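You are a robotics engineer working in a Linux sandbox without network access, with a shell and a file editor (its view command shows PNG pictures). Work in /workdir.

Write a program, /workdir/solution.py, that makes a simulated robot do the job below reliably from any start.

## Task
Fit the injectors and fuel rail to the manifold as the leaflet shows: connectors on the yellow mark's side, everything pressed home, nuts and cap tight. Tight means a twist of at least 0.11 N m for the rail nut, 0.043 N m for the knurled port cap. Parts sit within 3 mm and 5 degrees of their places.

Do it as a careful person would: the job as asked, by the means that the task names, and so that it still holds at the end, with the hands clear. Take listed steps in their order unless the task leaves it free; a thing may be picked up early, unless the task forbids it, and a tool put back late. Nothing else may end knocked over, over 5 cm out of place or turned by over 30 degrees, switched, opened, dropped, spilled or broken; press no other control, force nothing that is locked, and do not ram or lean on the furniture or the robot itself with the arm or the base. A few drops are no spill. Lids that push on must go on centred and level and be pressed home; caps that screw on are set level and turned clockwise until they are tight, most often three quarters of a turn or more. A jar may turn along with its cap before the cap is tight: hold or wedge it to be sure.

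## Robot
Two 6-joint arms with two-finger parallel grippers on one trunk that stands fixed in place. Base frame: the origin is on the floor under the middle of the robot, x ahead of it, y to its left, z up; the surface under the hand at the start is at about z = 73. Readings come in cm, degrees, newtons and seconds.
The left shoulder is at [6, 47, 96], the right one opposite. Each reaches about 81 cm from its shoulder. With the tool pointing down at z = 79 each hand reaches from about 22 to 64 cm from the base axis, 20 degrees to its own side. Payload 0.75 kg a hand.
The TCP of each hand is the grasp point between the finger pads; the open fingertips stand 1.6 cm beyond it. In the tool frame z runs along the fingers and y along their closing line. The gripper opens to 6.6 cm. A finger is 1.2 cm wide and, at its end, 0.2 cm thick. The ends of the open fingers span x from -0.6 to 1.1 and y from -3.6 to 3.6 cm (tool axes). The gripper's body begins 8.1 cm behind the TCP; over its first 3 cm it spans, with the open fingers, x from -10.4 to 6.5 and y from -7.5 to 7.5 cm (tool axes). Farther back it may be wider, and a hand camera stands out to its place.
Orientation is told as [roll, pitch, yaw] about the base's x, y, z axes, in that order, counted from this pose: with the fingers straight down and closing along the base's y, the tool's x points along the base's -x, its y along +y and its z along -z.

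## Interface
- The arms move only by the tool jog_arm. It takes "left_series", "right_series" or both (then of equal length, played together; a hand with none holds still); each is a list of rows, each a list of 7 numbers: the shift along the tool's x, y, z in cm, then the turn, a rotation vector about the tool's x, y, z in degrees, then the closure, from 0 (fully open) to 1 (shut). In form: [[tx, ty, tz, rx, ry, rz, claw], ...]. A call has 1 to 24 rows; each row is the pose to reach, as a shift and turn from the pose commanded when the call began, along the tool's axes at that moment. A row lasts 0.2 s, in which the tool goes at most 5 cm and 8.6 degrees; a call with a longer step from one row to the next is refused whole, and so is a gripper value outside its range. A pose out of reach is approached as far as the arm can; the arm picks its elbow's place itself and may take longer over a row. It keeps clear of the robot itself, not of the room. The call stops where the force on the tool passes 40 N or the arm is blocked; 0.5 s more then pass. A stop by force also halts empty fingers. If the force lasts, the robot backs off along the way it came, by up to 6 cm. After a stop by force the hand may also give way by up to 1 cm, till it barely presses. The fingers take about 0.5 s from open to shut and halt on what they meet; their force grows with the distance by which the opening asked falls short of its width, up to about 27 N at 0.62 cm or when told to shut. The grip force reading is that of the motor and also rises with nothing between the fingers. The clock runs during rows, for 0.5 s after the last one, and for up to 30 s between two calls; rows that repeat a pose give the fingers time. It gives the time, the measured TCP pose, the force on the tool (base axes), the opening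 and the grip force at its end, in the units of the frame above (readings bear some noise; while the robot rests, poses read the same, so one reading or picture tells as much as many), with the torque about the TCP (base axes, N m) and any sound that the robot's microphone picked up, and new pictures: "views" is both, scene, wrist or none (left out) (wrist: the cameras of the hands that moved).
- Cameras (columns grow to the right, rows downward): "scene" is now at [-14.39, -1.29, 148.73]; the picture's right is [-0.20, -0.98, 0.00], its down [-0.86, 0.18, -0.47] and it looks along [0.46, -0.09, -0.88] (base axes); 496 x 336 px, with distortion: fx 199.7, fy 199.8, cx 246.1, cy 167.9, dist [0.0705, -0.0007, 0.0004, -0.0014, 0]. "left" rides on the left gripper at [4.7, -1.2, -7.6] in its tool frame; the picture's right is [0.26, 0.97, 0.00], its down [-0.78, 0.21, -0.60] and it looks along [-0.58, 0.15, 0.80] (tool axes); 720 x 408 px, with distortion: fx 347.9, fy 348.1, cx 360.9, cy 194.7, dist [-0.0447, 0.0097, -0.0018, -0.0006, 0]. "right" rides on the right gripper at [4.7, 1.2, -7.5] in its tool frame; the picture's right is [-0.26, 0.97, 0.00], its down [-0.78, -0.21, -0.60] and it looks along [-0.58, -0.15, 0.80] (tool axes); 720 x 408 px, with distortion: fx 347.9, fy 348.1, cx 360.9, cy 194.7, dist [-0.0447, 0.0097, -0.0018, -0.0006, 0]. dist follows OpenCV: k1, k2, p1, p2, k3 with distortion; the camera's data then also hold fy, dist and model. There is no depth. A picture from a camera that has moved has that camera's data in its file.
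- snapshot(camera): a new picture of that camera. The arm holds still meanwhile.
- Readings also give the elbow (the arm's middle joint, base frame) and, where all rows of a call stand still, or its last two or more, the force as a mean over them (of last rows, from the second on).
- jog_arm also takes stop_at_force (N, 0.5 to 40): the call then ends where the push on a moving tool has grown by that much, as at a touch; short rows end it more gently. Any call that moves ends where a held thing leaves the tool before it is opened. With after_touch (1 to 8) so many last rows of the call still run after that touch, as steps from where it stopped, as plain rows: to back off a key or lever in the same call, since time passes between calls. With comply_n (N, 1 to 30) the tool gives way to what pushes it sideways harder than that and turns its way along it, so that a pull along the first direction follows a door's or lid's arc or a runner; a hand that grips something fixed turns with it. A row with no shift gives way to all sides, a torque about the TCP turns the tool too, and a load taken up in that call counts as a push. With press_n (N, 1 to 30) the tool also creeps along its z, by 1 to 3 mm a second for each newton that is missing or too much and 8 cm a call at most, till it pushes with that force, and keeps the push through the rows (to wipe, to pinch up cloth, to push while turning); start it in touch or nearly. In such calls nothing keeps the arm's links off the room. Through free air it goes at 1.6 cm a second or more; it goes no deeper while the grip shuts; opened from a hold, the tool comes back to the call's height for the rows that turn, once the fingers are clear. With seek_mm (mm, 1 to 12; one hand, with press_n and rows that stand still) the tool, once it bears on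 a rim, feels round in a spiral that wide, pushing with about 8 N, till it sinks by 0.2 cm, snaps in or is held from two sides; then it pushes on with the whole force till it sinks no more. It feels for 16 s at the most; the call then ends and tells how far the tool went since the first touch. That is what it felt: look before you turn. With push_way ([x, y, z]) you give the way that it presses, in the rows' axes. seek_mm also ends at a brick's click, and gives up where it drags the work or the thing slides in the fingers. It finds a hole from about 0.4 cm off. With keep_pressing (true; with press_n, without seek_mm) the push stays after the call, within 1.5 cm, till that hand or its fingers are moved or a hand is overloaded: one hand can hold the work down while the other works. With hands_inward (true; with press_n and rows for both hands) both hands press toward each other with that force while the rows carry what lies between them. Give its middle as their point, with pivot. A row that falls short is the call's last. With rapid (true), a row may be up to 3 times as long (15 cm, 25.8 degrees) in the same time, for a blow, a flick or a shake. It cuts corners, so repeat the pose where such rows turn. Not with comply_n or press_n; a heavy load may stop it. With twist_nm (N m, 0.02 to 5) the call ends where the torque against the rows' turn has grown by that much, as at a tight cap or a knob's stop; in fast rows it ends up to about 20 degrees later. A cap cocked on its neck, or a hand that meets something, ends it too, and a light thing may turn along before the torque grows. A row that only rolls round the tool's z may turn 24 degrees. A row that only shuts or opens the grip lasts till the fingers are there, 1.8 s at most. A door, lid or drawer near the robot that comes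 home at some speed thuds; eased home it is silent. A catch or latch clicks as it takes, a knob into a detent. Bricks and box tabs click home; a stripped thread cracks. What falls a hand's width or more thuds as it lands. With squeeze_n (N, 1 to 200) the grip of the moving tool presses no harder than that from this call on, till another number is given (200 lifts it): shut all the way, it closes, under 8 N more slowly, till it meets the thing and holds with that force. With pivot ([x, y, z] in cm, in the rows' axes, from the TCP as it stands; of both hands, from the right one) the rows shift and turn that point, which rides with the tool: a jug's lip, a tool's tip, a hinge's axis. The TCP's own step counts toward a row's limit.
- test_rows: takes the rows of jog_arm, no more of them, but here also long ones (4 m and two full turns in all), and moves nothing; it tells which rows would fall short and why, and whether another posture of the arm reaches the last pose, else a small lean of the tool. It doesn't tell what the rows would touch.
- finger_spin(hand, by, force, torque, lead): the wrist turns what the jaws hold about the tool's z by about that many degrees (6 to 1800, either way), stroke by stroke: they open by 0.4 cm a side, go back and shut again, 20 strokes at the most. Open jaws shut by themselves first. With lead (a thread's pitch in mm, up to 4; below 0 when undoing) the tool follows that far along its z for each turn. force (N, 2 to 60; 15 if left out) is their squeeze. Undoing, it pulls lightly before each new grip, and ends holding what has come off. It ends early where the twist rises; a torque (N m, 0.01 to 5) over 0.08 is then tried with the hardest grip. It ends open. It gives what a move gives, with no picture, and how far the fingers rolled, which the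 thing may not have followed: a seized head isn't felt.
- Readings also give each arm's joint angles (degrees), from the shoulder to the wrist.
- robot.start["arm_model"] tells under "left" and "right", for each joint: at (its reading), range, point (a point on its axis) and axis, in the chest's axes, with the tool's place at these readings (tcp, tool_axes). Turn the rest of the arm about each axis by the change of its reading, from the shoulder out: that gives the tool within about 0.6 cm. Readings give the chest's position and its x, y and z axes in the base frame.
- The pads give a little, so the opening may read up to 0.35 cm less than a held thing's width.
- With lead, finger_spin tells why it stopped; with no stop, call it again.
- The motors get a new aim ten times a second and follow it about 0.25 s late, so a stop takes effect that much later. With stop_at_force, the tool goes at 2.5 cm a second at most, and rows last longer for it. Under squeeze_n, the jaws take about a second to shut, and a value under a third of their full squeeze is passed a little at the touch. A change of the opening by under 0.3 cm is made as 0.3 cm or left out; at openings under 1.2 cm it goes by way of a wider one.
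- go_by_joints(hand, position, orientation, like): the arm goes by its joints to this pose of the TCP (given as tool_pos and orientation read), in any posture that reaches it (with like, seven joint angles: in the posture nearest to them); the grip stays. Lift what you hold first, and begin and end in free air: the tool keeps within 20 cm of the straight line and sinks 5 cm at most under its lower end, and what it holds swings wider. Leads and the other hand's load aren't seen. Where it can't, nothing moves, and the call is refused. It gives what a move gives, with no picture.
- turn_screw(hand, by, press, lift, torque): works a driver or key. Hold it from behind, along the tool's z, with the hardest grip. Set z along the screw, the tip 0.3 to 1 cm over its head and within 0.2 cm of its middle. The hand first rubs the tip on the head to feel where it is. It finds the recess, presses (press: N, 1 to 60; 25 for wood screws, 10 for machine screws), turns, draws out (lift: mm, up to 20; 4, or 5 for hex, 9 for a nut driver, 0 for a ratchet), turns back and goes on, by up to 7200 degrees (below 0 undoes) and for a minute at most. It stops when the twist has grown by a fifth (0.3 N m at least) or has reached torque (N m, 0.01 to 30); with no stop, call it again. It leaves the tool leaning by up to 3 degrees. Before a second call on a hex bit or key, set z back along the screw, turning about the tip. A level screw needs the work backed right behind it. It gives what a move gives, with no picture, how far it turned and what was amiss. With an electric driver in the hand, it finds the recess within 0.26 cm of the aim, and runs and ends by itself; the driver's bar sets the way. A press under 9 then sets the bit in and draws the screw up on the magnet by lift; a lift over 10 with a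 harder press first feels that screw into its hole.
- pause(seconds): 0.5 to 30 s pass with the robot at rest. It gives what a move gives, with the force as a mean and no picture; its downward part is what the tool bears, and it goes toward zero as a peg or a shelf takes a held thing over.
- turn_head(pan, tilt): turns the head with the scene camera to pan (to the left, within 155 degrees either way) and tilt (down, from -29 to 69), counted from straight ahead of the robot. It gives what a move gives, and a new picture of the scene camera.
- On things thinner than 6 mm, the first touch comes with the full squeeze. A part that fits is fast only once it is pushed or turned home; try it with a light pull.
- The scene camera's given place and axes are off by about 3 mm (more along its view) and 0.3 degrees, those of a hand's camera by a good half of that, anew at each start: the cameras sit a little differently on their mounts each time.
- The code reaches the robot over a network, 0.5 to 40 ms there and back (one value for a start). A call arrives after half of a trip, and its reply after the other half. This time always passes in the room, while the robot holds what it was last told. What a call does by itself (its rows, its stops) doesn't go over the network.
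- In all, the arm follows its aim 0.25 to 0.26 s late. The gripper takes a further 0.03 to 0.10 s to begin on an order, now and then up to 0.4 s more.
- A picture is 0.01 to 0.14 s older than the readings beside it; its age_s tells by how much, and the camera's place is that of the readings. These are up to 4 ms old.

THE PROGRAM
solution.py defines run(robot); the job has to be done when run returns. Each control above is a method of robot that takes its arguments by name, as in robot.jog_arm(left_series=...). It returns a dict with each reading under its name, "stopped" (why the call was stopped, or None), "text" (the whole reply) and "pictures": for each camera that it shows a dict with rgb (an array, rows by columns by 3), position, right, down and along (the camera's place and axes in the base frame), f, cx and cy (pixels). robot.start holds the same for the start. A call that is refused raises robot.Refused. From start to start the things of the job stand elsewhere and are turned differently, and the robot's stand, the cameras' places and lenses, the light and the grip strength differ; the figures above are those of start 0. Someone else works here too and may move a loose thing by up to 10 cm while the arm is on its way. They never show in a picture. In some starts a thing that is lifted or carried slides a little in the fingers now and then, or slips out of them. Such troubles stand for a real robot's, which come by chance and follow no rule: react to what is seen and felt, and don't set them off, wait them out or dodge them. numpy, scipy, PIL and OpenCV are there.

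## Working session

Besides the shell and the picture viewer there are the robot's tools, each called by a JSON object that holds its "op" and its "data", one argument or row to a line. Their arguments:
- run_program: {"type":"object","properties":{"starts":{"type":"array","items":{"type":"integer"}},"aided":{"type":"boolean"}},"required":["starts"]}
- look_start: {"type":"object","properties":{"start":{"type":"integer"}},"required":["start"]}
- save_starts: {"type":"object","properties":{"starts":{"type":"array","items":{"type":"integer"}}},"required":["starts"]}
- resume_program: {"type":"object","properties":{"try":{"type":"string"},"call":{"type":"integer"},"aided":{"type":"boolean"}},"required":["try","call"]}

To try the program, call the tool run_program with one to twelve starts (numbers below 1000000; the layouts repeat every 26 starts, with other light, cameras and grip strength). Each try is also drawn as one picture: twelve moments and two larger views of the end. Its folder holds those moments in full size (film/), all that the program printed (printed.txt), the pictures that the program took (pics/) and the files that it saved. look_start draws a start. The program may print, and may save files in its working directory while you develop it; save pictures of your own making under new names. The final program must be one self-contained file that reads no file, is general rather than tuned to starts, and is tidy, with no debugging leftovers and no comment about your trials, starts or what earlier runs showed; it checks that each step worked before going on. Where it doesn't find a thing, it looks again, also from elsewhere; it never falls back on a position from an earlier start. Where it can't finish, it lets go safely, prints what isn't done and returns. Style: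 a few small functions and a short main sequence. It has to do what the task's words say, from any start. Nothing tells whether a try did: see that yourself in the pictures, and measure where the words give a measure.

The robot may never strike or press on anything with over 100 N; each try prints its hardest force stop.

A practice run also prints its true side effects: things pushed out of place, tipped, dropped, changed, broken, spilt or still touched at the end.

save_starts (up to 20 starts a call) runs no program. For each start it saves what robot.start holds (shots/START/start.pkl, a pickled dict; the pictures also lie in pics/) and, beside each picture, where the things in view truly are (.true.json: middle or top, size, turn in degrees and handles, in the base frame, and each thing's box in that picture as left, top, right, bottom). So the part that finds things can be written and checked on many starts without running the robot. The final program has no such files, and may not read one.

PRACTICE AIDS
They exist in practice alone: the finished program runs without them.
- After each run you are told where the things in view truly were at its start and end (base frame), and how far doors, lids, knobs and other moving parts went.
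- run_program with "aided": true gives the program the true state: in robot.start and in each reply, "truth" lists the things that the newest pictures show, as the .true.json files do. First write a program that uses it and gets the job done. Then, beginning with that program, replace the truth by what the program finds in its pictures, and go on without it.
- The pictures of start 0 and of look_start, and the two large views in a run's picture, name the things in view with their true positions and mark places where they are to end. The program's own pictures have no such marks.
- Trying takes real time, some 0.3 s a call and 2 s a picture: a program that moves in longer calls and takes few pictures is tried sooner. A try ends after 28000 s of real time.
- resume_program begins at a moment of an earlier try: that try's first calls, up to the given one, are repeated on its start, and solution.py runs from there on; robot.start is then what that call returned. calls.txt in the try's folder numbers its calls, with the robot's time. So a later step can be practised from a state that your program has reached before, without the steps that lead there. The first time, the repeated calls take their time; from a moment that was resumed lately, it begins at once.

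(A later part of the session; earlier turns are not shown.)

```bash
cd /workdir && cat src/h_handle*; sed -n 15,82p src/e_arm.py
```

```text
# ---------------------------------------------------------------- taking, carrying and setting down

def close_on(arm, thing, T, width, within=0.1):
    """Come down to a tool pose and shut the fingers on a thing that is about this wide."""
    if apart(arm.pose[:2, 3], T[:2, 3]) > 2.5 * within:
        arm.settle(lifted(0.6, T), 0.3)
    arm.settle(T, within)
    arm.fingers(0, thing.kind.squeeze)
    if not -0.7 < arm.width - width < 0.65:
        note("width", arm.width, width)
        raise Trouble(f"the fingers missed the {thing.kind.name}")


def pick_up(bench, thing, move, lift=3):
    """Take a loose thing, aiming by close pictures, and lift it."""
    arm = bench.use(move.arm)
    thing.pose, views = move.source, []
    arm.travel(thing.pose @ move.grip @ at(0, 0, -5), move.width + SLACK)
    for near in (at(0, 0, -1.5), EYE):
        views.append(arm.snap())
        T, match = fit_edges(views, thing.shape, thing.pose, (1, 0.15), blockers=bench.others(thing))
        score = colour_scores(views, thing.shape, T[None], exact=True)[0]
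        note("hover", match, score, T[:3, 3] - thing.pose[:3, 3], rotation_of(T @ inv(thing.pose)))
        if match < 0.3 or match + score < 0.7:
            raise Trouble(f"the {thing.kind.name} is no longer where it was")
        thing.pose = T
        arm.slide(lifted(0.6, thing.pose @ move.grip @ near))
    close_on(arm, thing, thing.pose @ move.grip, move.width)
    off = inv(move.grip) @ inv(thing.pose) @ arm.pose
    note("shut", arm.width, arm.reply[arm.side + "_grip_force"], off[:3, 3], rotation_of(off))
    arm.held, arm.grip = thing, move.grip @ at(off[:3, 3] * (1, 0, 1)) @ ry(rotation_of(off)[1])
    arm.slide(lifted(lift, arm.pose))
    sense_grip(arm, arm.snap())


def sense_grip(arm, view):
    """Correct how the thing sits in the fingers, where it may have slid."""
    thing, shape = arm.held, arm.held.shape
    if abs(arm.grip[2, 1]) > 0.2:       # pinched askew, only to be put down again
        return
    frame = at(carry(arm.grip, (PAD_X, 0, 1.3))) @ rz(yaw_of(arm.grip @ rz(90)) - 90)
    view.pose = inv(frame) @ arm.grip @ arm.mount
    rock = 4 if thing.kind in (INJECTOR, REGULATOR) else 1
    slip = np.array((rock, 10, 1 if thing.kind.is_round else 6, 0.35, 0.06, 0.35))
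    slid = twist(RANDOM.normal(size=(5, 300, 6)) * np.linspace(0, 1.6, 300)[:, None] * slip) @ inv(frame)
    starts = [inv(frame), search([view], shape, slid[0], slip / 2, -99)[0]]
    starts += [poses[edge_scores(view, shape, poses).argmax()] for poses in slid]

    def refined(T):
        T, match = fit_edges([view], shape, T, (rock, 3, 2, 0.12, 0.05, 0.12), np.zeros(3), reaches=(7, 4, 3))
        change = np.r_[rotation_of(T @ frame), (T @ frame)[:3, 3]]
        return T, match + 0.4 * colour_scores([view], shape, T[None], True)[0] - 0.06 * np.linalg.norm(change / slip)

    T, score = max(map(refined, starts), key=score_of)
    note("in hand" if np.abs(rotation_of(T @ frame)).max() < 6 and apart((T @ frame)[:3, 3], 0) < 0.3 else "SLID", score, (T @ frame)[:3, 3], rotation_of(T @ frame))
    arm.grip = inv(frame @ T) @ arm.grip
    thing.pose, view.pose = arm.pose @ inv(arm.grip), arm.pose @ arm.mount
    note("   in hand", round(tilt_of(thing.pose)), tell(thing))


def sense_shift(bench, view, kind, place):
    """How far what bears this kind of thing is seen from where the arm's readings put it, about this place."""
    base = bench.all(RAIL if kind in (REGULATOR, CAP) else MANIFOLD)[0]
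    T, match = fit_edges([view], base.shape, base.pose, (0.3, 0.15), place, bench.others(base))
    shift = T @ inv(base.pose)
    note("manifold", match, carry(shift, place) - place, rotation_of(shift))
    return shift if match > 0.35 else EYE


def let_go(arm):
    if arm.is_shut:
        arm.held = None
        arm.fingers(arm.opening + SLACK + 0.1)
        arm.slide(lifted(3, arm.pose))


def lay(arm, target):
    """Put the held thing down on the table, and let it come to rest between the fingers."""
    arm.travel(lifted(3, target @ arm.grip))
    sense_grip(arm, arm.snap())
    arm.settle(lifted(0.6, target @ arm.grip), 0.2)
    arm.nudge(-0.4 * UP, -0.7 * UP)
    arm.held.pose, arm.held = target, None
    for wider in (0.6, 0, 1.8):
        arm.fingers(min(arm.opening + wider, WIDE))
    arm.slide(lifted(3, arm.pose))


def free_hand(bench):
    arm = bench.busy
    if arm.held and not arm.held.fitted:
        lay(arm, plan_aside(bench, arm))
    let_go(arm)


def right_rail(bench, rail):
    """Bring a fallen rail a step nearer to standing upright."""
    move = plan_roll(bench, rail)
    pick_up(bench, rail, move, 0 if move.is_last else 3)
    if move.is_last:
        move.arm.follow(move.arm.joints(rolling(rail.pose) @ move.arm.grip), 1)
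        let_go(move.arm)
    else:
        lay(move.arm, move.target)


def fetch(bench, step, seat, stroke=0):
    """Bring a loose part over the seat; gives the pose in which the hand can set it there."""
    for _ in range(7):
        thing = bench.work = bench.seek(step.kind, seat[:3, 3])
        if step.kind is RAIL and tilt_of(thing.pose) > 60:
            right_rail(bench, thing)
            continue
        move = plan(bench, thing, seat, stroke)
        pick_up(bench, thing, move)
        if move.is_last:
            move.arm.travel(lifted(step.entry + 3, move.target @ move.arm.grip))
            return move.target
        lay(move.arm, move.target)
    raise Trouble(f"the {step.kind.name} could not be got into a useful grip")


def hover(bench, step, seat, heights, aside=(0, 0, 0)):
    """Bring the held part down through these heights over where it meets its seat; gives the seat as it is seen."""
    arm, thing = bench.busy, bench.busy.held
    for height in heights:
        view = arm.snap()
        sense_grip(arm, view)
        T = (seat @ arm.grip)[None]
        if arm.margin(T) < -3 or arm.room(T, skip=[thing]) < -0.55:
            raise Trouble(f"the {thing.kind.name} has slid too far in the fingers")
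        target = sense_shift(bench, view, thing.kind, seat[:3, 3] + step.entry * UP) @ seat
        arm.settle(lifted(step.entry + height, at(aside) @ target @ arm.grip), 0.2 if height > 0.6 else 0.07)
    return target


def lower(bench, step, seat):
    """Lower the held part into its seat."""
    arm, thing, drift = bench.busy, bench.busy.held, np.zeros(3)
    for attempt in range(5):
        target = hover(bench, step, seat, (1.0, 0.3)[attempt > 0:], -drift)
        for drop in (min(step.entry - step.depth + 0.35, 1.25), 0.5):
            arm.nudge(*np.outer(np.linspace(0, drop, 7)[1:], -UP))
            sense_grip(arm, arm.snap())
            left = thing.middle - carry(target, thing.shape.middle)
            note("lowered", left, arm.force)
            if not step.caught < left[2] < step.entry - 0.2:
                break
        if left[2] < step.caught and np.hypot(*left[:2]) < min(0.5 * step.entry, 0.5):
            thing.fitted = True
            if left[2] > step.depth + 0.25:
                arm.slide(lifted(step.depth - left[2], arm.pose), 0.5)
            return
        drift = np.clip(drift + 0.4 * left * (1, 1, 0), -0.15, 0.15)
        arm.slide(lifted(step.entry + 0.6 - left[2], arm.pose))
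    raise Trouble(f"the {step.kind.name} does not go into its seat")


def insert(bench, step, seat):
    lower(bench, step, fetch(bench, step, seat))


def start_thread(bench, step, seat):
    """Fetch a part, set it on its thread and turn it till it holds against a light pull."""
    seat = fetch(bench, step, seat, stroke=60)
    arm, thing = bench.busy, bench.busy.held
    for attempt in range(5):
        target = hover(bench, step, seat, (1.2, 0.5)[attempt > 0:])
        arm.nudge(*np.outer(np.linspace(0.2, 1.6, 8), -UP))
        arm.swing(target[:3, 3], -60, -0.2)
        height = arm.pose[2, 3]
        note("set down", (thing.pose - target)[:3, 3], arm.force)
        arm.slide(lifted(0.7, arm.pose), 0.3)
        note("pulled", arm.pose[2, 3] - height, arm.force)
        if arm.pose[2, 3] < height + 0.3:
            thing.fitted = True
            arm.slide(lifted(height - arm.pose[2, 3], arm.pose))
            let_go(arm)
            thing.pose = lifted(step.depth, seat)
            return
        arm.slide(lifted(1, arm.pose))
        arm.swing(target[:3, 3], 60)
    raise Trouble(f"the {step.kind.name} does not catch its thread")


# ---------------------------------------------------------------- pressing and turning what is on its seat

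PRESSING = np.array([ry(-lean) @ DOWN @ rz(roll) @ at(-PAD_X - 0.45 * np.cos(np.radians(roll)), 0, -TIP_Z)
                     for lean in (8, 16, 24, 32, 40) for roll in (0, 180)])
FIRM = 27       # newtons, for a push fit


def check_seat(bench, step, thing, seat):
    """Look whether a part is on its seat, and how it stands there."""
    kind, others = step.kind, bench.others(thing)
    let_go(bench.busy)
    views = bench.look(carry(seat, kind.shape.bounds[1] * UP), 15 + 0.3 * kind.size, thing)
    for view in views:
        view.pose = inv(sense_shift(bench, view, kind, seat[:3, 3])) @ view.pose
    lean = 12 if kind is SEAL else 1.5
    height, yaw, tilt = RANDOM.uniform(0, (step.depth, 360 * (kind is not RAIL), 2 * lean), (200, 3)).T
    poses = lifted(height + step.entry, seat) @ rz(yaw) @ rx(tilt) @ at(0, 0, -step.entry)
    shares = share_of(kind.colour, views, [view.free for view in views], carry(poses, kind.patch[:100]))
    T, match = max((fit_edges(views, kind.shape, T, (lean, lean, 4, 0.05, 0.05, 0.1), carry(T, step.entry * UP), others)
                    for T in [seat, *poses[np.argsort(-shares)[:7]]]), key=score_of)
    thing.fitted = shares.max() > 0.3 and match > (0.42 if kind is RAIL else 0.53)
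    thing.pose = T if thing.fitted else thing.pose
    note("check seat", kind.name, thing.fitted, len(views), shares.max(), match, (T - seat)[:3, 3], round(tilt_of(T)), yaw_of(inv(seat) @ T), tell(thing))
    if not thing.fitted:
        raise Trouble(f"the {kind.name} is not on its seat")


def reach_over(bench, thing, move):
    """Bring the open hand over a thing on its seat; gives the thing's pose as it is seen."""
    arm = bench.use(move.arm)
    arm.travel(lifted(3, thing.pose @ move.grip), move.width + SLACK)
    return sense_shift(bench, arm.snap(), thing.kind, thing.middle) @ thing.pose


def press_top(bench, thing, point, opening, force):
    """Press on a point on top of a thing with the corners of the fingertips, and feel that it is down."""
    poses = at(point) @ SPINS[:, None] @ PRESSING
    costs = np.array([arm.effort(poses, opening, [thing]) + 0.3 * (arm is not bench.busy)
                      + 0.003 * np.abs(arm.joints(poses) - arm.q).max(-1) for arm in bench.arms])
    a, k, g = cheapest(costs, f"no hand has room to press on the {thing.kind.name}")
    arm, T = bench.use(bench.arms[a]), poses[k, g]
    arm.travel(lifted(2.5, T), opening + 2)
    T = sense_shift(bench, arm.snap(), thing.kind, point) @ T
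    note("before press", tell(thing))
    arm.fingers(opening)
    arm.settle(lifted(0.8, T))
    arm.nudge(-0.2 * UP, -0.4 * UP)
    height = arm.push(carry(arm.pose @ inv(T), point), force, 0.6) - T[2, 3]
    note("pressed", height, "tilt", 180 - tilt_of(T))
    arm.slide(lifted(2.5, T))
    if not -0.6 < height < 0.3:
        raise Trouble(f"the {thing.kind.name} is not down on its seat")


def press_seal(bench, step, seal, seat):
    """Push the seal in while the fingers keep it level, then press it home."""
    if bench.busy.held:
        bench.busy.fingers(0, 12)
        bench.busy.push(seal.middle, 14, 0.4)
    let_go(bench.busy)
    seal.pose = seat
    press_top(bench, seal, carry(seat, (0, 0, 1.1)), 1.1, FIRM - 5)


def press_rail(bench, step, rail, seat):
    if bench.busy.held:
        bench.busy.push(carry(bench.busy.pose, (PAD_X, 0, 1)), 10, 0.6)
    let_go(bench.busy)
    rail.pose = seat
    for y in sorted((-11, 11), key=lambda y: -y * bench.busy.sign):
        press_top(bench, rail, carry(seat, (0, y, RAIL_TOP)), 0.6, FIRM)


def regrip(bench, thing, pose, angle=0):
    """Take a new hold of a thing that stands loose on its seat; tells how much of the angle that hold can turn."""
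    let_go(bench.busy)
    thing.pose = lifted(0.1, pose)
    move, part = plan_stroke(bench, thing, angle)
    seen = reach_over(bench, thing, move)
    close_on(move.arm, thing, seen @ move.grip, move.width)
    move.arm.held, move.arm.grip, thing.pose = thing, inv(seen) @ move.arm.pose, seen
    return part


def snap_in(bench, step, thing, seat):
    """Push a part down till it is heard to snap home."""
    if not bench.busy.held:
        regrip(bench, thing, seat)
    for extra in (0, 2, 4):
        bench.busy.push(thing.pose[:3, 3], FIRM + extra, 0.7)
        if bench.has_snapped:
            return
    raise Trouble(f"the {thing.kind.name} does not snap home")


def turn_injector(bench, step, injector, seat, angle):
    """Turn an injector on its seat by the angle or a part of it; one that has snapped home is drawn out first."""
    part, turned = regrip(bench, injector, seat @ rz(-angle), angle), 0
    arm, start = bench.busy, bench.busy.pose
    if bench.has_snapped:
        arm.pull()
        injector.fitted = False
        bench.sounds.clear()
        lower(bench, step, seat @ rz(part - angle))
        return part
    for _ in range(3):
        if abs(part - turned) > (0.7 if part == angle else 5):
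            arm.swing(injector.pose[:3, 3], part - turned)
            turned = yaw_of(arm.pose @ inv(start))
    return turned


def press_injector(bench, step, injector, seat):
    """Turn the injector till its connector is seen to face the yellow mark's side, then push it home."""
    angle = yaw_of(inv(injector.pose) @ seat)
    for attempt in range(10):
        if abs(angle) < 8 or bench.has_snapped:
            check_seat(bench, step, injector, seat)
            angle = yaw_of(inv(injector.pose) @ seat)
        if abs(angle) < 1.6 + 0.2 * attempt:
            press_top(bench, injector, carry(injector.pose, (0, 0, 7)), 0.1, FIRM)
            if not bench.has_snapped:
                snap_in(bench, step, injector, seat)
            return
        angle -= turn_injector(bench, step, injector, seat, angle)
        note("to turn", angle)
    raise Trouble("the injector does not turn to the yellow mark's side")


def screw_down(bench, step, thing, seat, pitch, torque):
    """Turn a part clockwise, stroke by stroke, till it has withstood this torque three times running."""
    move, angle = plan_stroke(bench, thing, -120)
    arm, way, resisted = move.arm, (thing.pose - seat)[2, 3], 0
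    home = lifted(-way, reach_over(bench, thing, move))
    while resisted < (3 if way < 0.1 else 8):
        if way < -5 * pitch:
            raise Trouble(f"the {thing.kind.name} does not get tight")
        T = lifted(max(way, 0), home @ move.grip)
        close_on(arm, thing, T, move.width, 0.2)
        start = arm.pose
        log = [feel(arm, start, home)]  # dbg
        arm.swing(home[:3, 3], angle, twist_nm=0.03 + torque / 3)
        log += [feel(arm, start, home)]  # dbg
        resisted = resisted + 1 if arm.reply["stopped"] or arm.torque[2] > torque + 0.15 else 0
        if resisted and yaw_of(arm.pose @ inv(start)) > angle + 15:
            arm.swing(home[:3, 3], -20, twist_nm=torque)
            log += [feel(arm, start, home)]  # dbg
        way += pitch * yaw_of(arm.pose @ inv(start)) / 360
        arm.fingers(move.width + SLACK)
        note("stroke", way, *log)
        arm.swing(home[:3, 3], -yaw_of(arm.pose @ inv(T)), 0.6)
    if way > 0.2:
        raise Trouble(f"the {thing.kind.name} binds before it is down")
    blade = [(0.87, 0.04, 1.78), (-0.12, 0, 1.66), (-2.54, 0.67, -5), (2.07, 2.95, -4.5), (-2.54, 3.5, -5),
             (2.4, 0.6, -4.5)]
    hump = [(x, y, z) for x, z in ((3.2, -4.9), (3.5, -5.7), (3, -6.7), (0, -7), (0, -5)) for y in (0.6, 3)]
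    return [np.add(piece, (0, opening / 2, 0)) * (1, side, 1) for piece in (blade, hump) for side in (1, -1)]


def finger_shape(opening):
    s = Shape(0.15)
    for a, b, c, d in (blade[:4] for blade in finger_hulls(opening)[:2]):
        for start, end in ((a, b), (b, b + 0.7 * (c - b)), (a, a + 0.6 * (d - a))):
            s.line(start, end)
    return s


@lru_cache
def hand_balls(opening):
    """Balls that fill the hand, with a margin that grows away from the fingertips: their middles and radii."""
    balls = []
    for back in (0.1, 0.4, 0.7, 1.1, 1.6, 2.2, 3, 4, 5.2, 6.4, 7.6):
        k = min(back, 5.7)
        r = 0.08 + 0.18 * k
        for x, side in product(np.linspace(-0.06 - 0.23 * k, 0.81 + 0.13 * k, 3), (1, -1)):
            balls.append((x, side * (opening / 2 + r + 0.06 * k), TIP_Z - back, r + 0.06 * k))
    balls += [(x, y, -8.9, 2.1) for x, y in product((-1, 0.6), np.linspace(-6.5, 6.5, 8))]      # the fingers' bar
    balls += [(x, y, -11.3, 3) for x, y in product((-9.4, -7, -4, -1), (-1, 1))]       # the motor and its bracket
    balls += [(x, y, -8.2, 2) for x, y in product((3, 5.4), (-1.2, 1.2))]       # the camera
    balls += [(0, 0, z, 5) for z in (-15.5, -18, -21)]      # the wrist
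    return np.array(balls)[:, :3], np.array(balls)[:, 3]


class Arm:
    def __init__(self, robot, side, things, sounds):
        self.robot, self.side, self.things, self.sounds = robot, side, things, sounds
        self.sign = 1 if side == "left" else -1
        self.shoulder = np.array([6, 47 * self.sign, 96.0])
        self.errors = np.zeros(18)      # of the joints' zeros, the shoulder's place and the tool's
        self.sightings = []
        self.opening, self.is_shut, self.held, self.grip = WIDE, False, None, EYE
        self.read(robot.start)
        self.aim = self.read_pose
        self.camera = View(robot.start["pictures"][side])      # in the tool's frame
        self.camera.pose = inv(self.read_pose) @ self.camera.pose
        self.camera.free = self.camera.without(finger_hulls(WIDE), EYE)
        self.mount = self.camera.pose

    # ------------------------------------------------ kinematics

    def forward(self, q, errors=np.zeros(18)):
        a = np.moveaxis(q + errors[:6], -1, 0)
        return (at(self.shoulder) @ twist(errors[6:12]) @ rz(a[0]) @ ry(a[1]) @ UPPER_ARM @ ry(a[2]) @ FOREARM
                @ rz(a[3]) @ ry(a[4]) @ rz(a[5]) @ HAND @ twist(errors[12:]))

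    def backward(self, T, errors=np.zeros(18)):
        """Joint angles for a pose; where it is out of reach, the elbow comes out straight."""
        T = inv(at(self.shoulder) @ twist(errors[6:12])) @ T @ inv(HAND @ twist(errors[12:]))
        x, y, z = np.moveaxis(T[..., :3, 3], -1, 0)
        upper, crook, fore = np.hypot(5.955, 30), np.arctan2(5.955, 30), FOREARM[2, 3]
        bend = np.arccos(np.clip((x * x + y * y + z * z - upper ** 2 - fore ** 2) / (2 * upper * fore), -1, 1))
        rise = np.arctan2(np.hypot(x, y), z) - np.arctan2(fore * np.sin(bend), upper + fore * np.cos(bend))
        q = [np.degrees(a) for a in (np.arctan2(y, x), rise - crook, bend + crook)]
        M = ry(-q[1] - q[2]) @ rz(-q[0]) @ T
        q += [np.degrees(np.arctan2(M[..., 1, 2], M[..., 0, 2])), tilt_of(M),
              np.degrees(np.arctan2(M[..., 2, 1], -M[..., 2, 0]))]
        return np.stack(q, -1) - errors[:6]

    def joints(self, T):
        return self.backward(T, self.errors)
```

```bash
cd /workdir && grep -n -E "find|inspect seal|TROUBLE|DONE seal" runs/042_start102/printed.txt | head -60; cat dev/n.sh; cat dev/devtail.py | head -80
```

```text
#!/bin/bash
# n.sh run from to [pattern]
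awk -v a=$2 -v b=$3 '{c=substr($1,2)+0; if(c>=a&&c<=b) print}' /workdir/runs/$1/notes.txt | grep -v "] settle\|] manifold" | grep -E "${4:-.}" | cut -c1-210


import pickle, time, traceback, os, json
np.set_printoptions(precision=2, suppress=True, linewidth=200)
cv2.setNumThreads(1)
CALLS, CROPS, TRUTH, STATE = [0], [], [], dict(pages=0)
NOTES, OUT = open('notes.txt', 'w'), open('out.pkl', 'wb')
def note(*a):
    a = [round(float(x), 2) if isinstance(x, (float, np.floating)) else x for x in a]
    NOTES.write(' '.join(map(str, [f"[{CALLS[0]}]", *a])) + '\n'); NOTES.flush()
class Spy:
    def __init__(s, robot): s._r = robot; s.start = robot.start; s.Refused = robot.Refused
    def __getattr__(s, name):
        f = getattr(s._r, name)
        def call(**kw):
            try: rep = f(**kw)
            finally: CALLS[0] += 1
            extra = [l for l in rep['text'].split('\n') if not l.startswith(('left_', 'right_', 'chest', 'head', 'clock', 'truth', 'taken')) and 'joints allow' not in l and 'stops so far' not in l]
            pickle.dump(('log', (CALLS[0], name, kw, {k: v for k, v in rep.items() if k not in ('pictures', 'text') and (k != 'truth' or name == 'snapshot')}, extra)), OUT)
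            if (extra or rep.get('stopped')) and 'torque grew' not in str(rep.get('stopped')): note('   !', name, ' | '.join(extra).replace('the commanded pose is now the measured one', '')[:300])
            if 'truth' in rep: TRUTH[:] = rep['truth']
            if CALLS[0] > STATE.get('limit', 2600): raise SystemError('call limit')
            return rep
        return call
def tell(thing):
    c = carry(thing.pose, thing.shape.corners); c = (c.min(0) + c.max(0)) / 2
    ts = [t for t in TRUTH if t['name'].endswith(thing.kind.name)]
    if not ts: return ''
    t = min(ts, key=lambda t: apart(t['centre'], c))
    return f"| true {t['centre'][:2]} z {t['foot_top_z']} tilt {t['tilt']} yaw {t['yaw']:.0f} mine-true {(c - t['centre']).round(1)}"
def peek(arm, thing):
    if not TRUTH: return ''
    arm.snap(); return tell(thing)
def feel(arm, start, home):
    r = arm.reply; D = arm.pose @ inv(start)
    return f"({yaw_of(D):.0f} w{arm.width:.2f} M{np.array(r[arm.side + '_wrist_torque'])[2]:.2f} d{apart(carry(D, home[:3, 3])[:2], home[:2, 3]):.2f}{'*' if r['stopped'] else ''})"
def crop(v, P, cm, items, label, size=200):
    u = v.project(np.array(P, float)[None])[0]; scale = size / 2 / (cm * v.focus[0] / apart(P, v.eye))
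    M = np.array([[scale, 0, size / 2 - scale * u[0]], [0, scale, size / 2 - scale * u[1]]])
    im = cv2.warpAffine(v.rgb, M, (size, size), flags=cv2.INTER_CUBIC)
    for shape, T, blockers in items:
        for p in v.outline(shape, T, blockers)[1]:
            cv2.circle(im, tuple((16 * (M @ np.r_[p, 1])).astype(int)), 8, (255, 0, 255), -1, cv2.LINE_AA, 4)
    cv2.putText(im, f'{CALLS[0]} {label}', (2, 11), 0, 0.4, (255, 255, 0), 1, cv2.LINE_AA)
    return im
def keep_crop(view, thing, label):
    CROPS.append(crop(view, thing.middle, min(0.6 * thing.kind.size + 0.8, 9), [(thing.shape, thing.pose, ())], label))
    if len(CROPS) == 45: flush_crops()
def flush_crops():
    if CROPS:
        ims = CROPS + [0 * CROPS[0]] * (-len(CROPS) % 9)
        cv2.imwrite(f"fits{STATE['pages']}.jpg", np.vstack([np.hstack(ims[i:i + 9]) for i in range(0, len(ims), 9)])[..., ::-1], [1, 90])
        STATE['pages'] += 1; CROPS.clear()
_sense_grip = sense_grip
def sense_grip(arm, view):
    r = _sense_grip(arm, view); keep_crop(view, arm.held, 'hand'); return r
_snap = Arm.snap
def snap(self):
    v = _snap(self)
    d = {k: x for k, x in v.__dict__.items() if k not in ('smooth', 'colours')}
    d.update(call=CALLS[0], tool=self.pose, mount=self.mount, width=self.width, side=self.side, grip=self.grip, held=self.held and self.held.kind.name,
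             things=[(t.kind.name, t.pose, t.fitted) for t in self.things], truth=list(TRUTH))
    d['rgb'] = cv2.imencode('.jpg', d['rgb'][..., ::-1], [cv2.IMWRITE_JPEG_QUALITY, 93, cv2.IMWRITE_JPEG_SAMPLING_FACTOR, cv2.IMWRITE_JPEG_SAMPLING_FACTOR_444])[1]; d['free'] = cv2.imencode('.png', d['free'])[1]
    pickle.dump(('view', d), OUT); OUT.flush()
    return v
Arm.snap = snap
KINDS = {k.name: k for k in LOOSE + (MANIFOLD, LEAFLET, base_plate().kind)}
def checkpoint(b, label, **extra):
    things = b.things + [b.work] * (b.work is not None and b.work not in b.things)
    st = dict(call=CALLS[0], things=[dict(t.__dict__, kind=t.kind.name) for t in things], n=len(b.things), busy=b.busy and b.busy.side, extra=extra, sounds=b.sounds, table=b.table,
              work=b.work and things.index(b.work), random=RANDOM.bit_generator.state, count=STATE['count'],
              arms=[dict({k: v for k, v in a.__dict__.items() if k not in ('robot', 'things', 'held', 'reply', 'sounds', 'camera')}, held=a.held and b.things.index(a.held)) for a in b.arms])
    pickle.dump(st, open(f'ck_{CALLS[0]}.pkl', 'wb')); note('CHECKPOINT', label, 'cpu', round(time.process_time()))
def restore(b, robot):
    st = pickle.load(open(open('/workdir/dev/resume.txt').read().strip(), 'rb')); CALLS[0] = st['call']
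    b.robot = robot; b.table = st.get('table', st['things'][1]['pose'][:2, 3] + np.array([(-21, -59), (45, 59)])); things = []; b.sounds = st['sounds']; RANDOM.bit_generator.state = st['random']
    for d in st['things']:
        t = Thing(KINDS[d['kind']], d['pose']); t.__dict__.update(d, kind=t.kind); things.append(t)
    b.arms, b.things, b.work = [], things[:st['n']], st['work'] and things[st['work']]
    for d in st['arms']:
```

```bash
cd /workdir && dev/n.sh 042_start102 0 900 "find|inspect seal|TROUBLE|DONE seal|plan seal|CHECK" | head -60; sed -n 80,140p dev/devtail.py; cat dev/show.py
```

```text
[138] find rail missing 0 [0.48]
[138] find board missing 0 [0.63]
[138] find regulator missing 0 [0.56]
[138] find injector missing 0 [0.43 0.16 0.23 0.37 0.39 0.35]
[138] find seal missing 1 [ 0.59  0.54  0.07  0.48  0.06  0.07  0.03  0.08 -1.    0.02  0.03]
[138] find spacer missing 0 [0.14 0.11 0.13 0.15 0.15 0.63 0.12 0.13 0.14 0.15 0.12]
[138] find nut missing 0 [0.4  0.36]
[138] find cap missing 0 [0.07 0.06 0.07 0.29 0.46]
[138] CHECKPOINT before nut cpu 85
[138] CHECKPOINT before seal cpu 85
[144] inspect seal [0.6] [42.04 -4.55 73.02] 0.05 | true [42.7, -5.1] z [73.0, 74.1] tilt 0 yaw 79 mine-true [-0.7  0.5  0.1]
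[144] plan seal right direct cost 0.09 1.54 pitch 22.5 top True hold w1.85s0.0
[200] DONE seal | true [41.5, -13.0] z [76.8, 77.9] tilt 0 yaw 101 mine-true [-1.3  0.7  0. ]
[200] CHECKPOINT before seal cpu 87
[206] inspect seal [0.55] [ 55.7  -19.73  72.94] 0.05 | true [57.5, -19.2] z [73.0, 74.1] tilt 0 yaw 97 mine-true [-1.8 -0.5 -0. ]
[206] plan seal right direct cost 0.06 1.54 pitch 22.5 top True hold w1.85s0.0
[262] DONE seal | true [41.5, -21.0] z [76.8, 77.9] tilt 0 yaw 171 mine-true [-1.9  0.7  0. ]
[262] CHECKPOINT before seal cpu 90
[269] inspect seal [0. 0. 0.] [55.59 22.42 74.04] 90.34 | true [61.1, 17.6] z [73.0, 74.1] tilt 0 yaw 160 mine-true [-4.9  6.2 -0.1]
[278] find seal missing 1 [0.58]
[284] inspect seal [0.57] [62.01 16.79 72.8 ] 0.01 | true [61.1, 17.6] z [73.0, 74.1] tilt 0 yaw 160 mine-true [ 0.9 -0.8 -0.1]
[284] plan seal left relay cost 0.2 4.54 pitch 22.5 top True hold w1.85s0.0
[314] inspect seal [0.62] [29.71  3.68 73.12] 0.97 | true [29.9, 2.2] z [73.0, 74.1] tilt 0 yaw 93 mine-true [-0.2  1.5  0.2]
[314] plan seal right direct cost 0.0 1.54 pitch 22.5 top True hold w1.85s0.0
[373] DONE seal | true [41.5, -29.0] z [76.8, 77.9] tilt 0 yaw -157 mine-true [-2.5  0.7  0. ]
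[373] CHECKPOINT before seal cpu 97
[432] find seal missing 1 [ 0.04  0.    0.03 -1.  ]
[432] TROUBLE no loose seal was found
[432] CHECKPOINT trouble cpu 100
[486] find seal missing 1 [0.06 0.01]
[486] TROUBLE no loose seal was found
[486] CHECKPOINT trouble cpu 102
[539] find seal missing 1 [-1. -1.]
[539] TROUBLE no loose seal was found
[539] CHECKPOINT trouble cpu 103
[592] find seal missing 1 [-1.  0. -1. -1.]
[592] TROUBLE no loose seal was found
[592] CHECKPOINT trouble cpu 105
[647] find seal missing 1 [ 0.03 -1.  ]
[647] TROUBLE no loose seal was found
[647] CHECKPOINT trouble cpu 106
[701] find seal missing 0 [0.54]
[707] inspect seal [0.54] [ 22.88 -25.98  73.  ] 0.65 | true [25.3, -28.0] z [73.0, 74.1] tilt 0 yaw 135 mine-true [-2.4  2.   0.1]
[707] plan seal right direct cost 0.0 1.54 pitch 22.5 top True hold w1.85s0.0
[766] DONE seal | true [41.5, -37.0] z [76.8, 77.9] tilt 0 yaw 36 mine-true [-3.2  0.7  0. ]
[766] CHECKPOINT before injector cpu 110
[846] CHECKPOINT before injector cpu 117
    for d in st['arms']:
        a = Arm.__new__(Arm); a.__dict__.update(d); a.robot, a.things, a.sounds = robot, b.things, b.sounds
        a.held = d['held'] and b.things[d['held']]; a.read(robot.start); b.arms.append(a)
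        a.camera = View(robot._r.snapshot(camera=a.side)['pictures'][a.side]); CALLS[0] += 1; a.camera.pose = a.mount; a.camera.free = a.camera.without(finger_hulls(WIDE), EYE)
    b.busy = next((a for a in b.arms if a.side == st['busy']), None)
    STATE.update(skip=st['count'], work=b.work, trouble=st['extra'].get('trouble'))
_persist, _recover, _run = persist, recover, run
def recover(b, step, seat):
    checkpoint(b, 'trouble', trouble=True); _recover(b, step, seat)
def persist(b, action, step, seat):
    STATE['count'] = STATE.get('count', 0) + 1
    if STATE['count'] < STATE.get('skip', 0): return True
    if STATE['count'] >= STATE.get('skip', 0) + STATE.get('steps', 99): raise SystemError('enough')
    def act(b, step, seat):
        if STATE.pop('trouble', None): b.work = STATE['work']; raise Trouble('resumed')
        action(b, step, seat)
    if not STATE.get('trouble') and (action is fit or STATE['count'] == 1): checkpoint(b, 'before ' + step.kind.name)
    return _persist(b, act, step, seat)
def run(robot):
    robot = Spy(robot)
    try:
        if robot.start['clock'] > 0:
            Bench.__init__, Bench.survey = restore, lambda b: None
        _run(robot)
    except Exception:
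        note(traceback.format_exc()[-1500:]); print(traceback.format_exc()[-300:])
    flush_crops(); OUT.flush()
    note('cpu', time.process_time())
exec(open('/workdir/dev/lib.py').read())
def records(d):
    f=open(f'/workdir/runs/{d}/out.pkl','rb')
    while True:
        try: yield pickle.load(f)
        except Exception: return
def toview(k):
    v=View.__new__(View);v.__dict__.update(k);v.rgb=cv2.imdecode(k['rgb'],1)[...,::-1].copy();v.free=cv2.imdecode(k['free'],0);return v
def kept(d,calls=None): return [toview(k) for t,k in records(d) if t=='view' and (calls is None or k['call'] in calls)]
def logs(d): return [k for t,k in records(d) if t=='log']
KINDS={k.name:k for k in LOOSE+(MANIFOLD,LEAFLET,base_plate().kind)}
def things_of(v): return [Thing(KINDS[n],T,f) for n,T,f in v.things]
def load_ck(path):
    st=pickle.load(open(path,'rb'));things=[]
    for d in st['things']:
        t=Thing(KINDS[d['kind']],d['pose']);t.__dict__.update(d,kind=t.kind);things.append(t)
    arms=[]
    for d in st['arms']:
        a=Arm.__new__(Arm);a.__dict__.update(d);a.things=things;a.held=d['held'] and things[d['held']];arms.append(a)
    return things,arms
if __name__=='__main__':
    want=[]
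    for a in sys.argv[2:]:
        if a.isdigit(): want.append(int(a))
        elif a[0].isdigit(): x,y=a.split('-');want+=range(int(x),int(y)+1)
    full='full' in sys.argv
    ims=[]
    for v in kept(sys.argv[1],want):
            cx=400 if v.side=='left' else 320
            im=v.rgb
            if 'model' in sys.argv: im=draw(v,[(t.shape,t.pose) for t in things_of(v)[3:] if apart(t.middle,v.eye)<35],1)
            im=(im if full else cv2.resize(im[20:260,cx-140:cx+140],None,fx=1.15,fy=1.15,interpolation=cv2.INTER_CUBIC)).copy()
            cv2.putText(im,str(v.call),(2,14),0,0.5,(255,255,0),1,cv2.LINE_AA);ims.append(im)
    n=2 if full else 5
    ims+=[0*ims[0]]*(-len(ims)%n if len(ims)>n else 0)
    cv2.imwrite('v/o.jpg',np.vstack([np.hstack(ims[i:i+n]) for i in range(0,len(ims),n)])[...,::-1],[1,88])
```

```bash
cd /workdir && for d in runs/04[12]_*; do echo -n "$d "; grep -m1 overview $d/notes.txt | tr '\n' ' '; grep "DONE seal" $d/notes.txt | sed 's/.*mine-true//' | sed -n '1p;4p' | tr '\n' ' '; echo; done; dev/n.sh 042_start102 0 138 | head -20; ls runs/042_start102 runs/042_start102/pics | head -60; cat dev/lib.py
```

```text
runs/041_start54 [3] overview [46.72 -4.55 72.99] 0.7 [72.35 -9.77 72.98]  [0.2 0.4 0. ]  [ 0.3  0.4 -0.1] 
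runs/041_start58 [3] overview [41.44 -9.62 73.  ] 0.68 [ 64.91 -16.45  73.  ]  [ 0.2  0.4 -0.1]  [-0.3  0.4 -0.2] 
runs/041_start59 [3] overview [41.98 -9.72 73.03] 0.68 [ 65.47 -15.86  73.02]  [0.6 0.3 0. ]  [0.4 0.3 0.1] 
runs/041_start60 [3] overview [ 41.19 -24.24  73.02] 0.68 [ 66.27 -33.2   73.  ]  [-0.3  0.8 -0.1]  [-0.3  0.8  0. ] 
runs/041_start62 [3] overview [47.28 -3.82 72.99] 0.7 [69.2   2.47 73.  ]  [ 0.8  1.2 -0.1]  [0.6 1.2 0. ] 
runs/041_start63 [3] overview [ 41.85 -14.39  72.99] 0.67 [62.41 -0.1  73.  ]  [ 0.3  0.6 -0.1]  [ 0.4  0.6 -0.1] 
runs/041_start64 [3] overview [ 42.12 -25.05  73.01] 0.66 [ 64.48 -21.59  73.01]  [0.5 0.1 0. ]  [ 0.8 -0.   0. ] 
runs/041_start65 [3] overview [ 42.28 -25.44  73.  ] 0.66 [ 60.52 -28.67  73.  ]  [ 0.8 -0.3  0. ]  [ 0.8 -0.3  0. ] 
runs/041_start67 [3] overview [57.47  0.58 73.01] 0.71 [80.26 -4.49 72.98]  [ 1.   0.6 -0.1]  [0.9 0.6 0. ] 
runs/041_start69 [3] overview [37.08 -0.48 73.  ] 0.68 [63.12 -0.04 72.99]  [ 0.5 -0.5  0. ]  [ 0.7 -0.5 -0.1] 
runs/041_start72 [3] overview [ 42.23 -14.86  73.  ] 0.69 [ 66.48 -15.44  72.98]  [ 0.7  0.1 -0.1]  [ 0.8  0.1 -0.1] 
runs/041_start78 [3] overview [47.4 -5.  73. ] 0.71 [67.56 -3.96 73.02]  [ 0.9  0.  -0.1]  [0.8 0.  0. ] 
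runs/042_start100 [3] overview [41.79 -4.95 72.99] 0.66 [ 66.54 -16.39  73.02]  [0.3 0.  0. ]  [0.3 0.  0. ] 
runs/042_start102 [3] overview [ 39.28 -24.3   73.  ] 0.58 [ 63.71 -31.49  72.98]  [-1.3  0.7  0. ]  [-3.2  0.7  0. ] 
runs/042_start103 [3] overview [ 51.99 -10.11  73.  ] 0.66 [70.93 -1.87 73.  ]  [ 0.5 -0.1  0. ]  [ 0.5 -0.1  0. ] 
runs/042_start79 [3] overview [46.78 -0.16 72.99] 0.7 [69.03 -3.05 73.  ]  [ 0.3 -0.2  0. ]  [ 0.3 -0.2 -0.2] 
runs/042_start80 [3] overview [46.16 -5.08 73.  ] 0.64 [72.04 -9.   73.  ]  [-0.3 -0.1 -0.1]  [-0.3 -0.1  0. ] 
runs/042_start81 [3] overview [ 42.09 -15.33  72.99] 0.7 [62.16 -8.8  72.99]  [ 0.5 -0.3  0. ]  [ 0.7 -0.3  0. ] 
runs/042_start82 [3] overview [42.12 -5.01 72.99] 0.69 [ 63.99 -18.43  73.  ]  [ 0.6 -0.   0. ]  [ 0.6 -0.   0. ] 
runs/042_start83 [3] overview [57.58 -0.32 73.  ] 0.73 [78.88  3.66 73.03]  [ 1.1 -0.2  0. ]  [ 1.1 -0.3  0. ] 
runs/042_start85 [3] overview [42.09 -9.8  73.  ] 0.69 [ 64.7  -15.27  73.01]  [ 0.6  0.2 -0.1]  [ 0.6  0.2 -0.1] 
runs/042_start91 [3] overview [ 42.47 -25.27  72.99] 0.7 [ 60.22 -28.45  72.98]  [ 1.  -0.3  0. ]  [ 1.  -0.3  0. ] 
runs/042_start99 [3] overview [47.75 -9.55 73.02] 0.68 [69.38  0.64 73.01]  [1.4 0.4 0. ]  [1.1 0.5 0. ] 
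[3] overview [ 39.28 -24.3   73.  ] 0.58 [ 63.71 -31.49  72.98]
[45] left 11 [-5.12  0.08  0.06  3.35  1.96 -0.45  0.23  0.62 -0.28  4.26  3.02  0.44]
[97] right 9 [-4.75  0.15 -0.17  1.4   1.79 -7.12  0.    0.04 -0.28 -3.31  3.49  0.01]
[138] find rail missing 0 [0.48]
[138] find board missing 0 [0.63]
[138] find regulator missing 0 [0.56]
[138] find injector missing 0 [0.43 0.16 0.23 0.37 0.39 0.35]
[138] find seal missing 1 [ 0.59  0.54  0.07  0.48  0.06  0.07  0.03  0.08 -1.    0.02  0.03]
[138] find spacer missing 0 [0.14 0.11 0.13 0.15 0.15 0.63 0.12 0.13 0.14 0.15 0.12]
[138] find nut missing 0 [0.4  0.36]
[138] find cap missing 0 [0.07 0.06 0.07 0.29 0.46]
[138] CHECKPOINT before nut cpu 85
[138] CHECKPOINT before seal cpu 85
runs/042_start102:
calls.txt
ck_1051.pkl
ck_1160.pkl
ck_1215.pkl
ck_1302.pkl
ck_138.pkl
ck_1381.pkl
ck_1531.pkl
ck_1694.pkl
ck_1773.pkl
ck_200.pkl
ck_262.pkl
ck_373.pkl
ck_432.pkl
ck_486.pkl
ck_539.pkl
ck_592.pkl
ck_647.pkl
ck_766.pkl
ck_846.pkl
ck_941.pkl
film
film.png
fits0.jpg
fits1.jpg
notes.txt
out.pkl
pics
printed.txt
solution.py

runs/042_start102/pics:
000_left.json
000_left.png
000_right.json
000_right.png
000_scene.json
000_scene.png
004_scene.json
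004_scene.png
009_left.json
009_left.png
011_left.json
011_left.png
016_left.json
016_left.png
023_left.json
023_left.png
027_left.json
027_left.png
032_left.json
032_left.png
036_left.json
036_left.png
041_left.json
041_left.png
046_left.json
046_left.png
050_left.json
import glob,pickle,json,sys,time
sys.path.insert(0,'/workdir/v');from mont import mont
for _f in sorted(glob.glob('/workdir/src/[a-z]_*.py')): exec(compile(open(_f).read(),_f,'exec'))
np.set_printoptions(precision=2,suppress=True,linewidth=170)
def draw(view,items,scale=2):
    im=cv2.resize(view.rgb,None,fx=scale,fy=scale,interpolation=cv2.INTER_CUBIC)
    for shape,T in items:
        _,uv,n=view.outline(shape,T)
        for p,q in zip(uv,n):
            t=q[::-1]*[1,-1]*0.5
            cv2.line(im,tuple((((p-t)+.5)*scale*16-8).astype(int)),tuple((((p+t)+.5)*scale*16-8).astype(int)),(255,0,255) ,1,cv2.LINE_AA,4)
    return im
def crop(v,P,cm=4,size=240,items=()):
    P=np.array(P,float);u=v.project(P[None])[0];half=cm*v.focus[0]/apart(P,v.eye);scale=size/2/half
    M=np.array([[scale,0,size/2-scale*u[0]],[0,scale,size/2-scale*u[1]]])
    im=cv2.warpAffine(v.rgb,M,(size,size),flags=cv2.INTER_CUBIC)
    for shape,T in items:
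        _,uv,n=v.outline(shape,T)
        for p in uv:
            cv2.circle(im,tuple((16*(M@np.r_[p,1])).astype(int)),8,(255,0,255),-1,cv2.LINE_AA,4)
    return im
def oldviews():
    out=[]
    for d in pickle.load(open('/workdir/dev/views3.pkl','rb')):
        if d['width']<6.4: continue
        v=View.__new__(View);v.rgb=d['rgb'];v.free=d['free'];v.pose=d['T'];v.dist=d['dist'];K=d['K'];v.focus=np.array([K[0,0],K[1,1]]);v.centre=K[:2,2].copy();v.run=d['run'];v.i=d['i'];out.append(v)
    return out
def note(*a): print(*[round(float(x),2) if isinstance(x,(float,np.floating)) else x for x in a])
def unpack(ds):
    out=[]
    for d in ds:
        v=View.__new__(View);v.__dict__.update(d);out.append(v)
    return out
NAMES={'tested injector':'injector','orange injector seal':'seal','rail spacer':'spacer','rail nut':'nut','red fuel rail':'rail','pressure regulator':'regulator','drilled board':'board','knurled port cap':'cap','leaflet':'leaflet'}
def truth(s):
    out=[]
    for f in glob.glob(f'/workdir/shots/{s%26}/pics/*.true.json'):
        j=json.load(open(f))
        for t in (j if isinstance(j,list) else j['things']):
            if not any(o[0]==NAMES[t['name']] and apart(o[1],t['centre'])<0.1 for o in out): out.append((NAMES[t['name']],np.array(t['centre']),t.get('tilt',0)))
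    return out
def bbc(t):
    c=carry(t.pose,t.shape.corners);return (c.min(0)+c.max(0))/2
def loadrun(d):
    o=pickle.load(open(f'/workdir/runs/{d}/out.pkl','rb'))
    K={k.name:k for k in LOOSE+(MANIFOLD,LEAFLET)}
    things=[base_plate()]+[Thing(K[n],T,True) for n,T in o['things'][1:]]
    return o,unpack(o['left']['views'])+unpack(o['right']['views']),things
def fakearms(o,things):
    arms=[]
    for side in('left','right'):
        A=Arm.__new__(Arm);A.side=side;A.sign=1 if side=='left' else -1;A.shoulder=np.array([6,47*A.sign,96.]);A.things=things
        A.errors=o[side]['errors'];A.mount=o[side]['mount'];A.held=None;A.opening=WIDE;arms.append(A)
    return arms
```

```bash
cd /workdir && ls runs/*/pics/004_scene.png | wc -l; cat runs/042_start102/pics/004_scene.json | head -30; nproc; df -h /workdir | tail -1
```

```text
59
{"position": [-12.99, -0.01, 150.22], "right": [-0.0017, -1.0, 0.0], "down": [-0.7656, 0.0013, -0.6434], "along": [0.6434, -0.0011, -0.7656], "f": 219.1, "cx": 246.1, "cy": 167.9, "fy": 219.2, "dist": [0.0705, -0.0007, 0.0004, -0.0014, 0], "model": "radial", "age_s": 0.021}2
/dev/vda        252G  9.1G   73G  12% /
```

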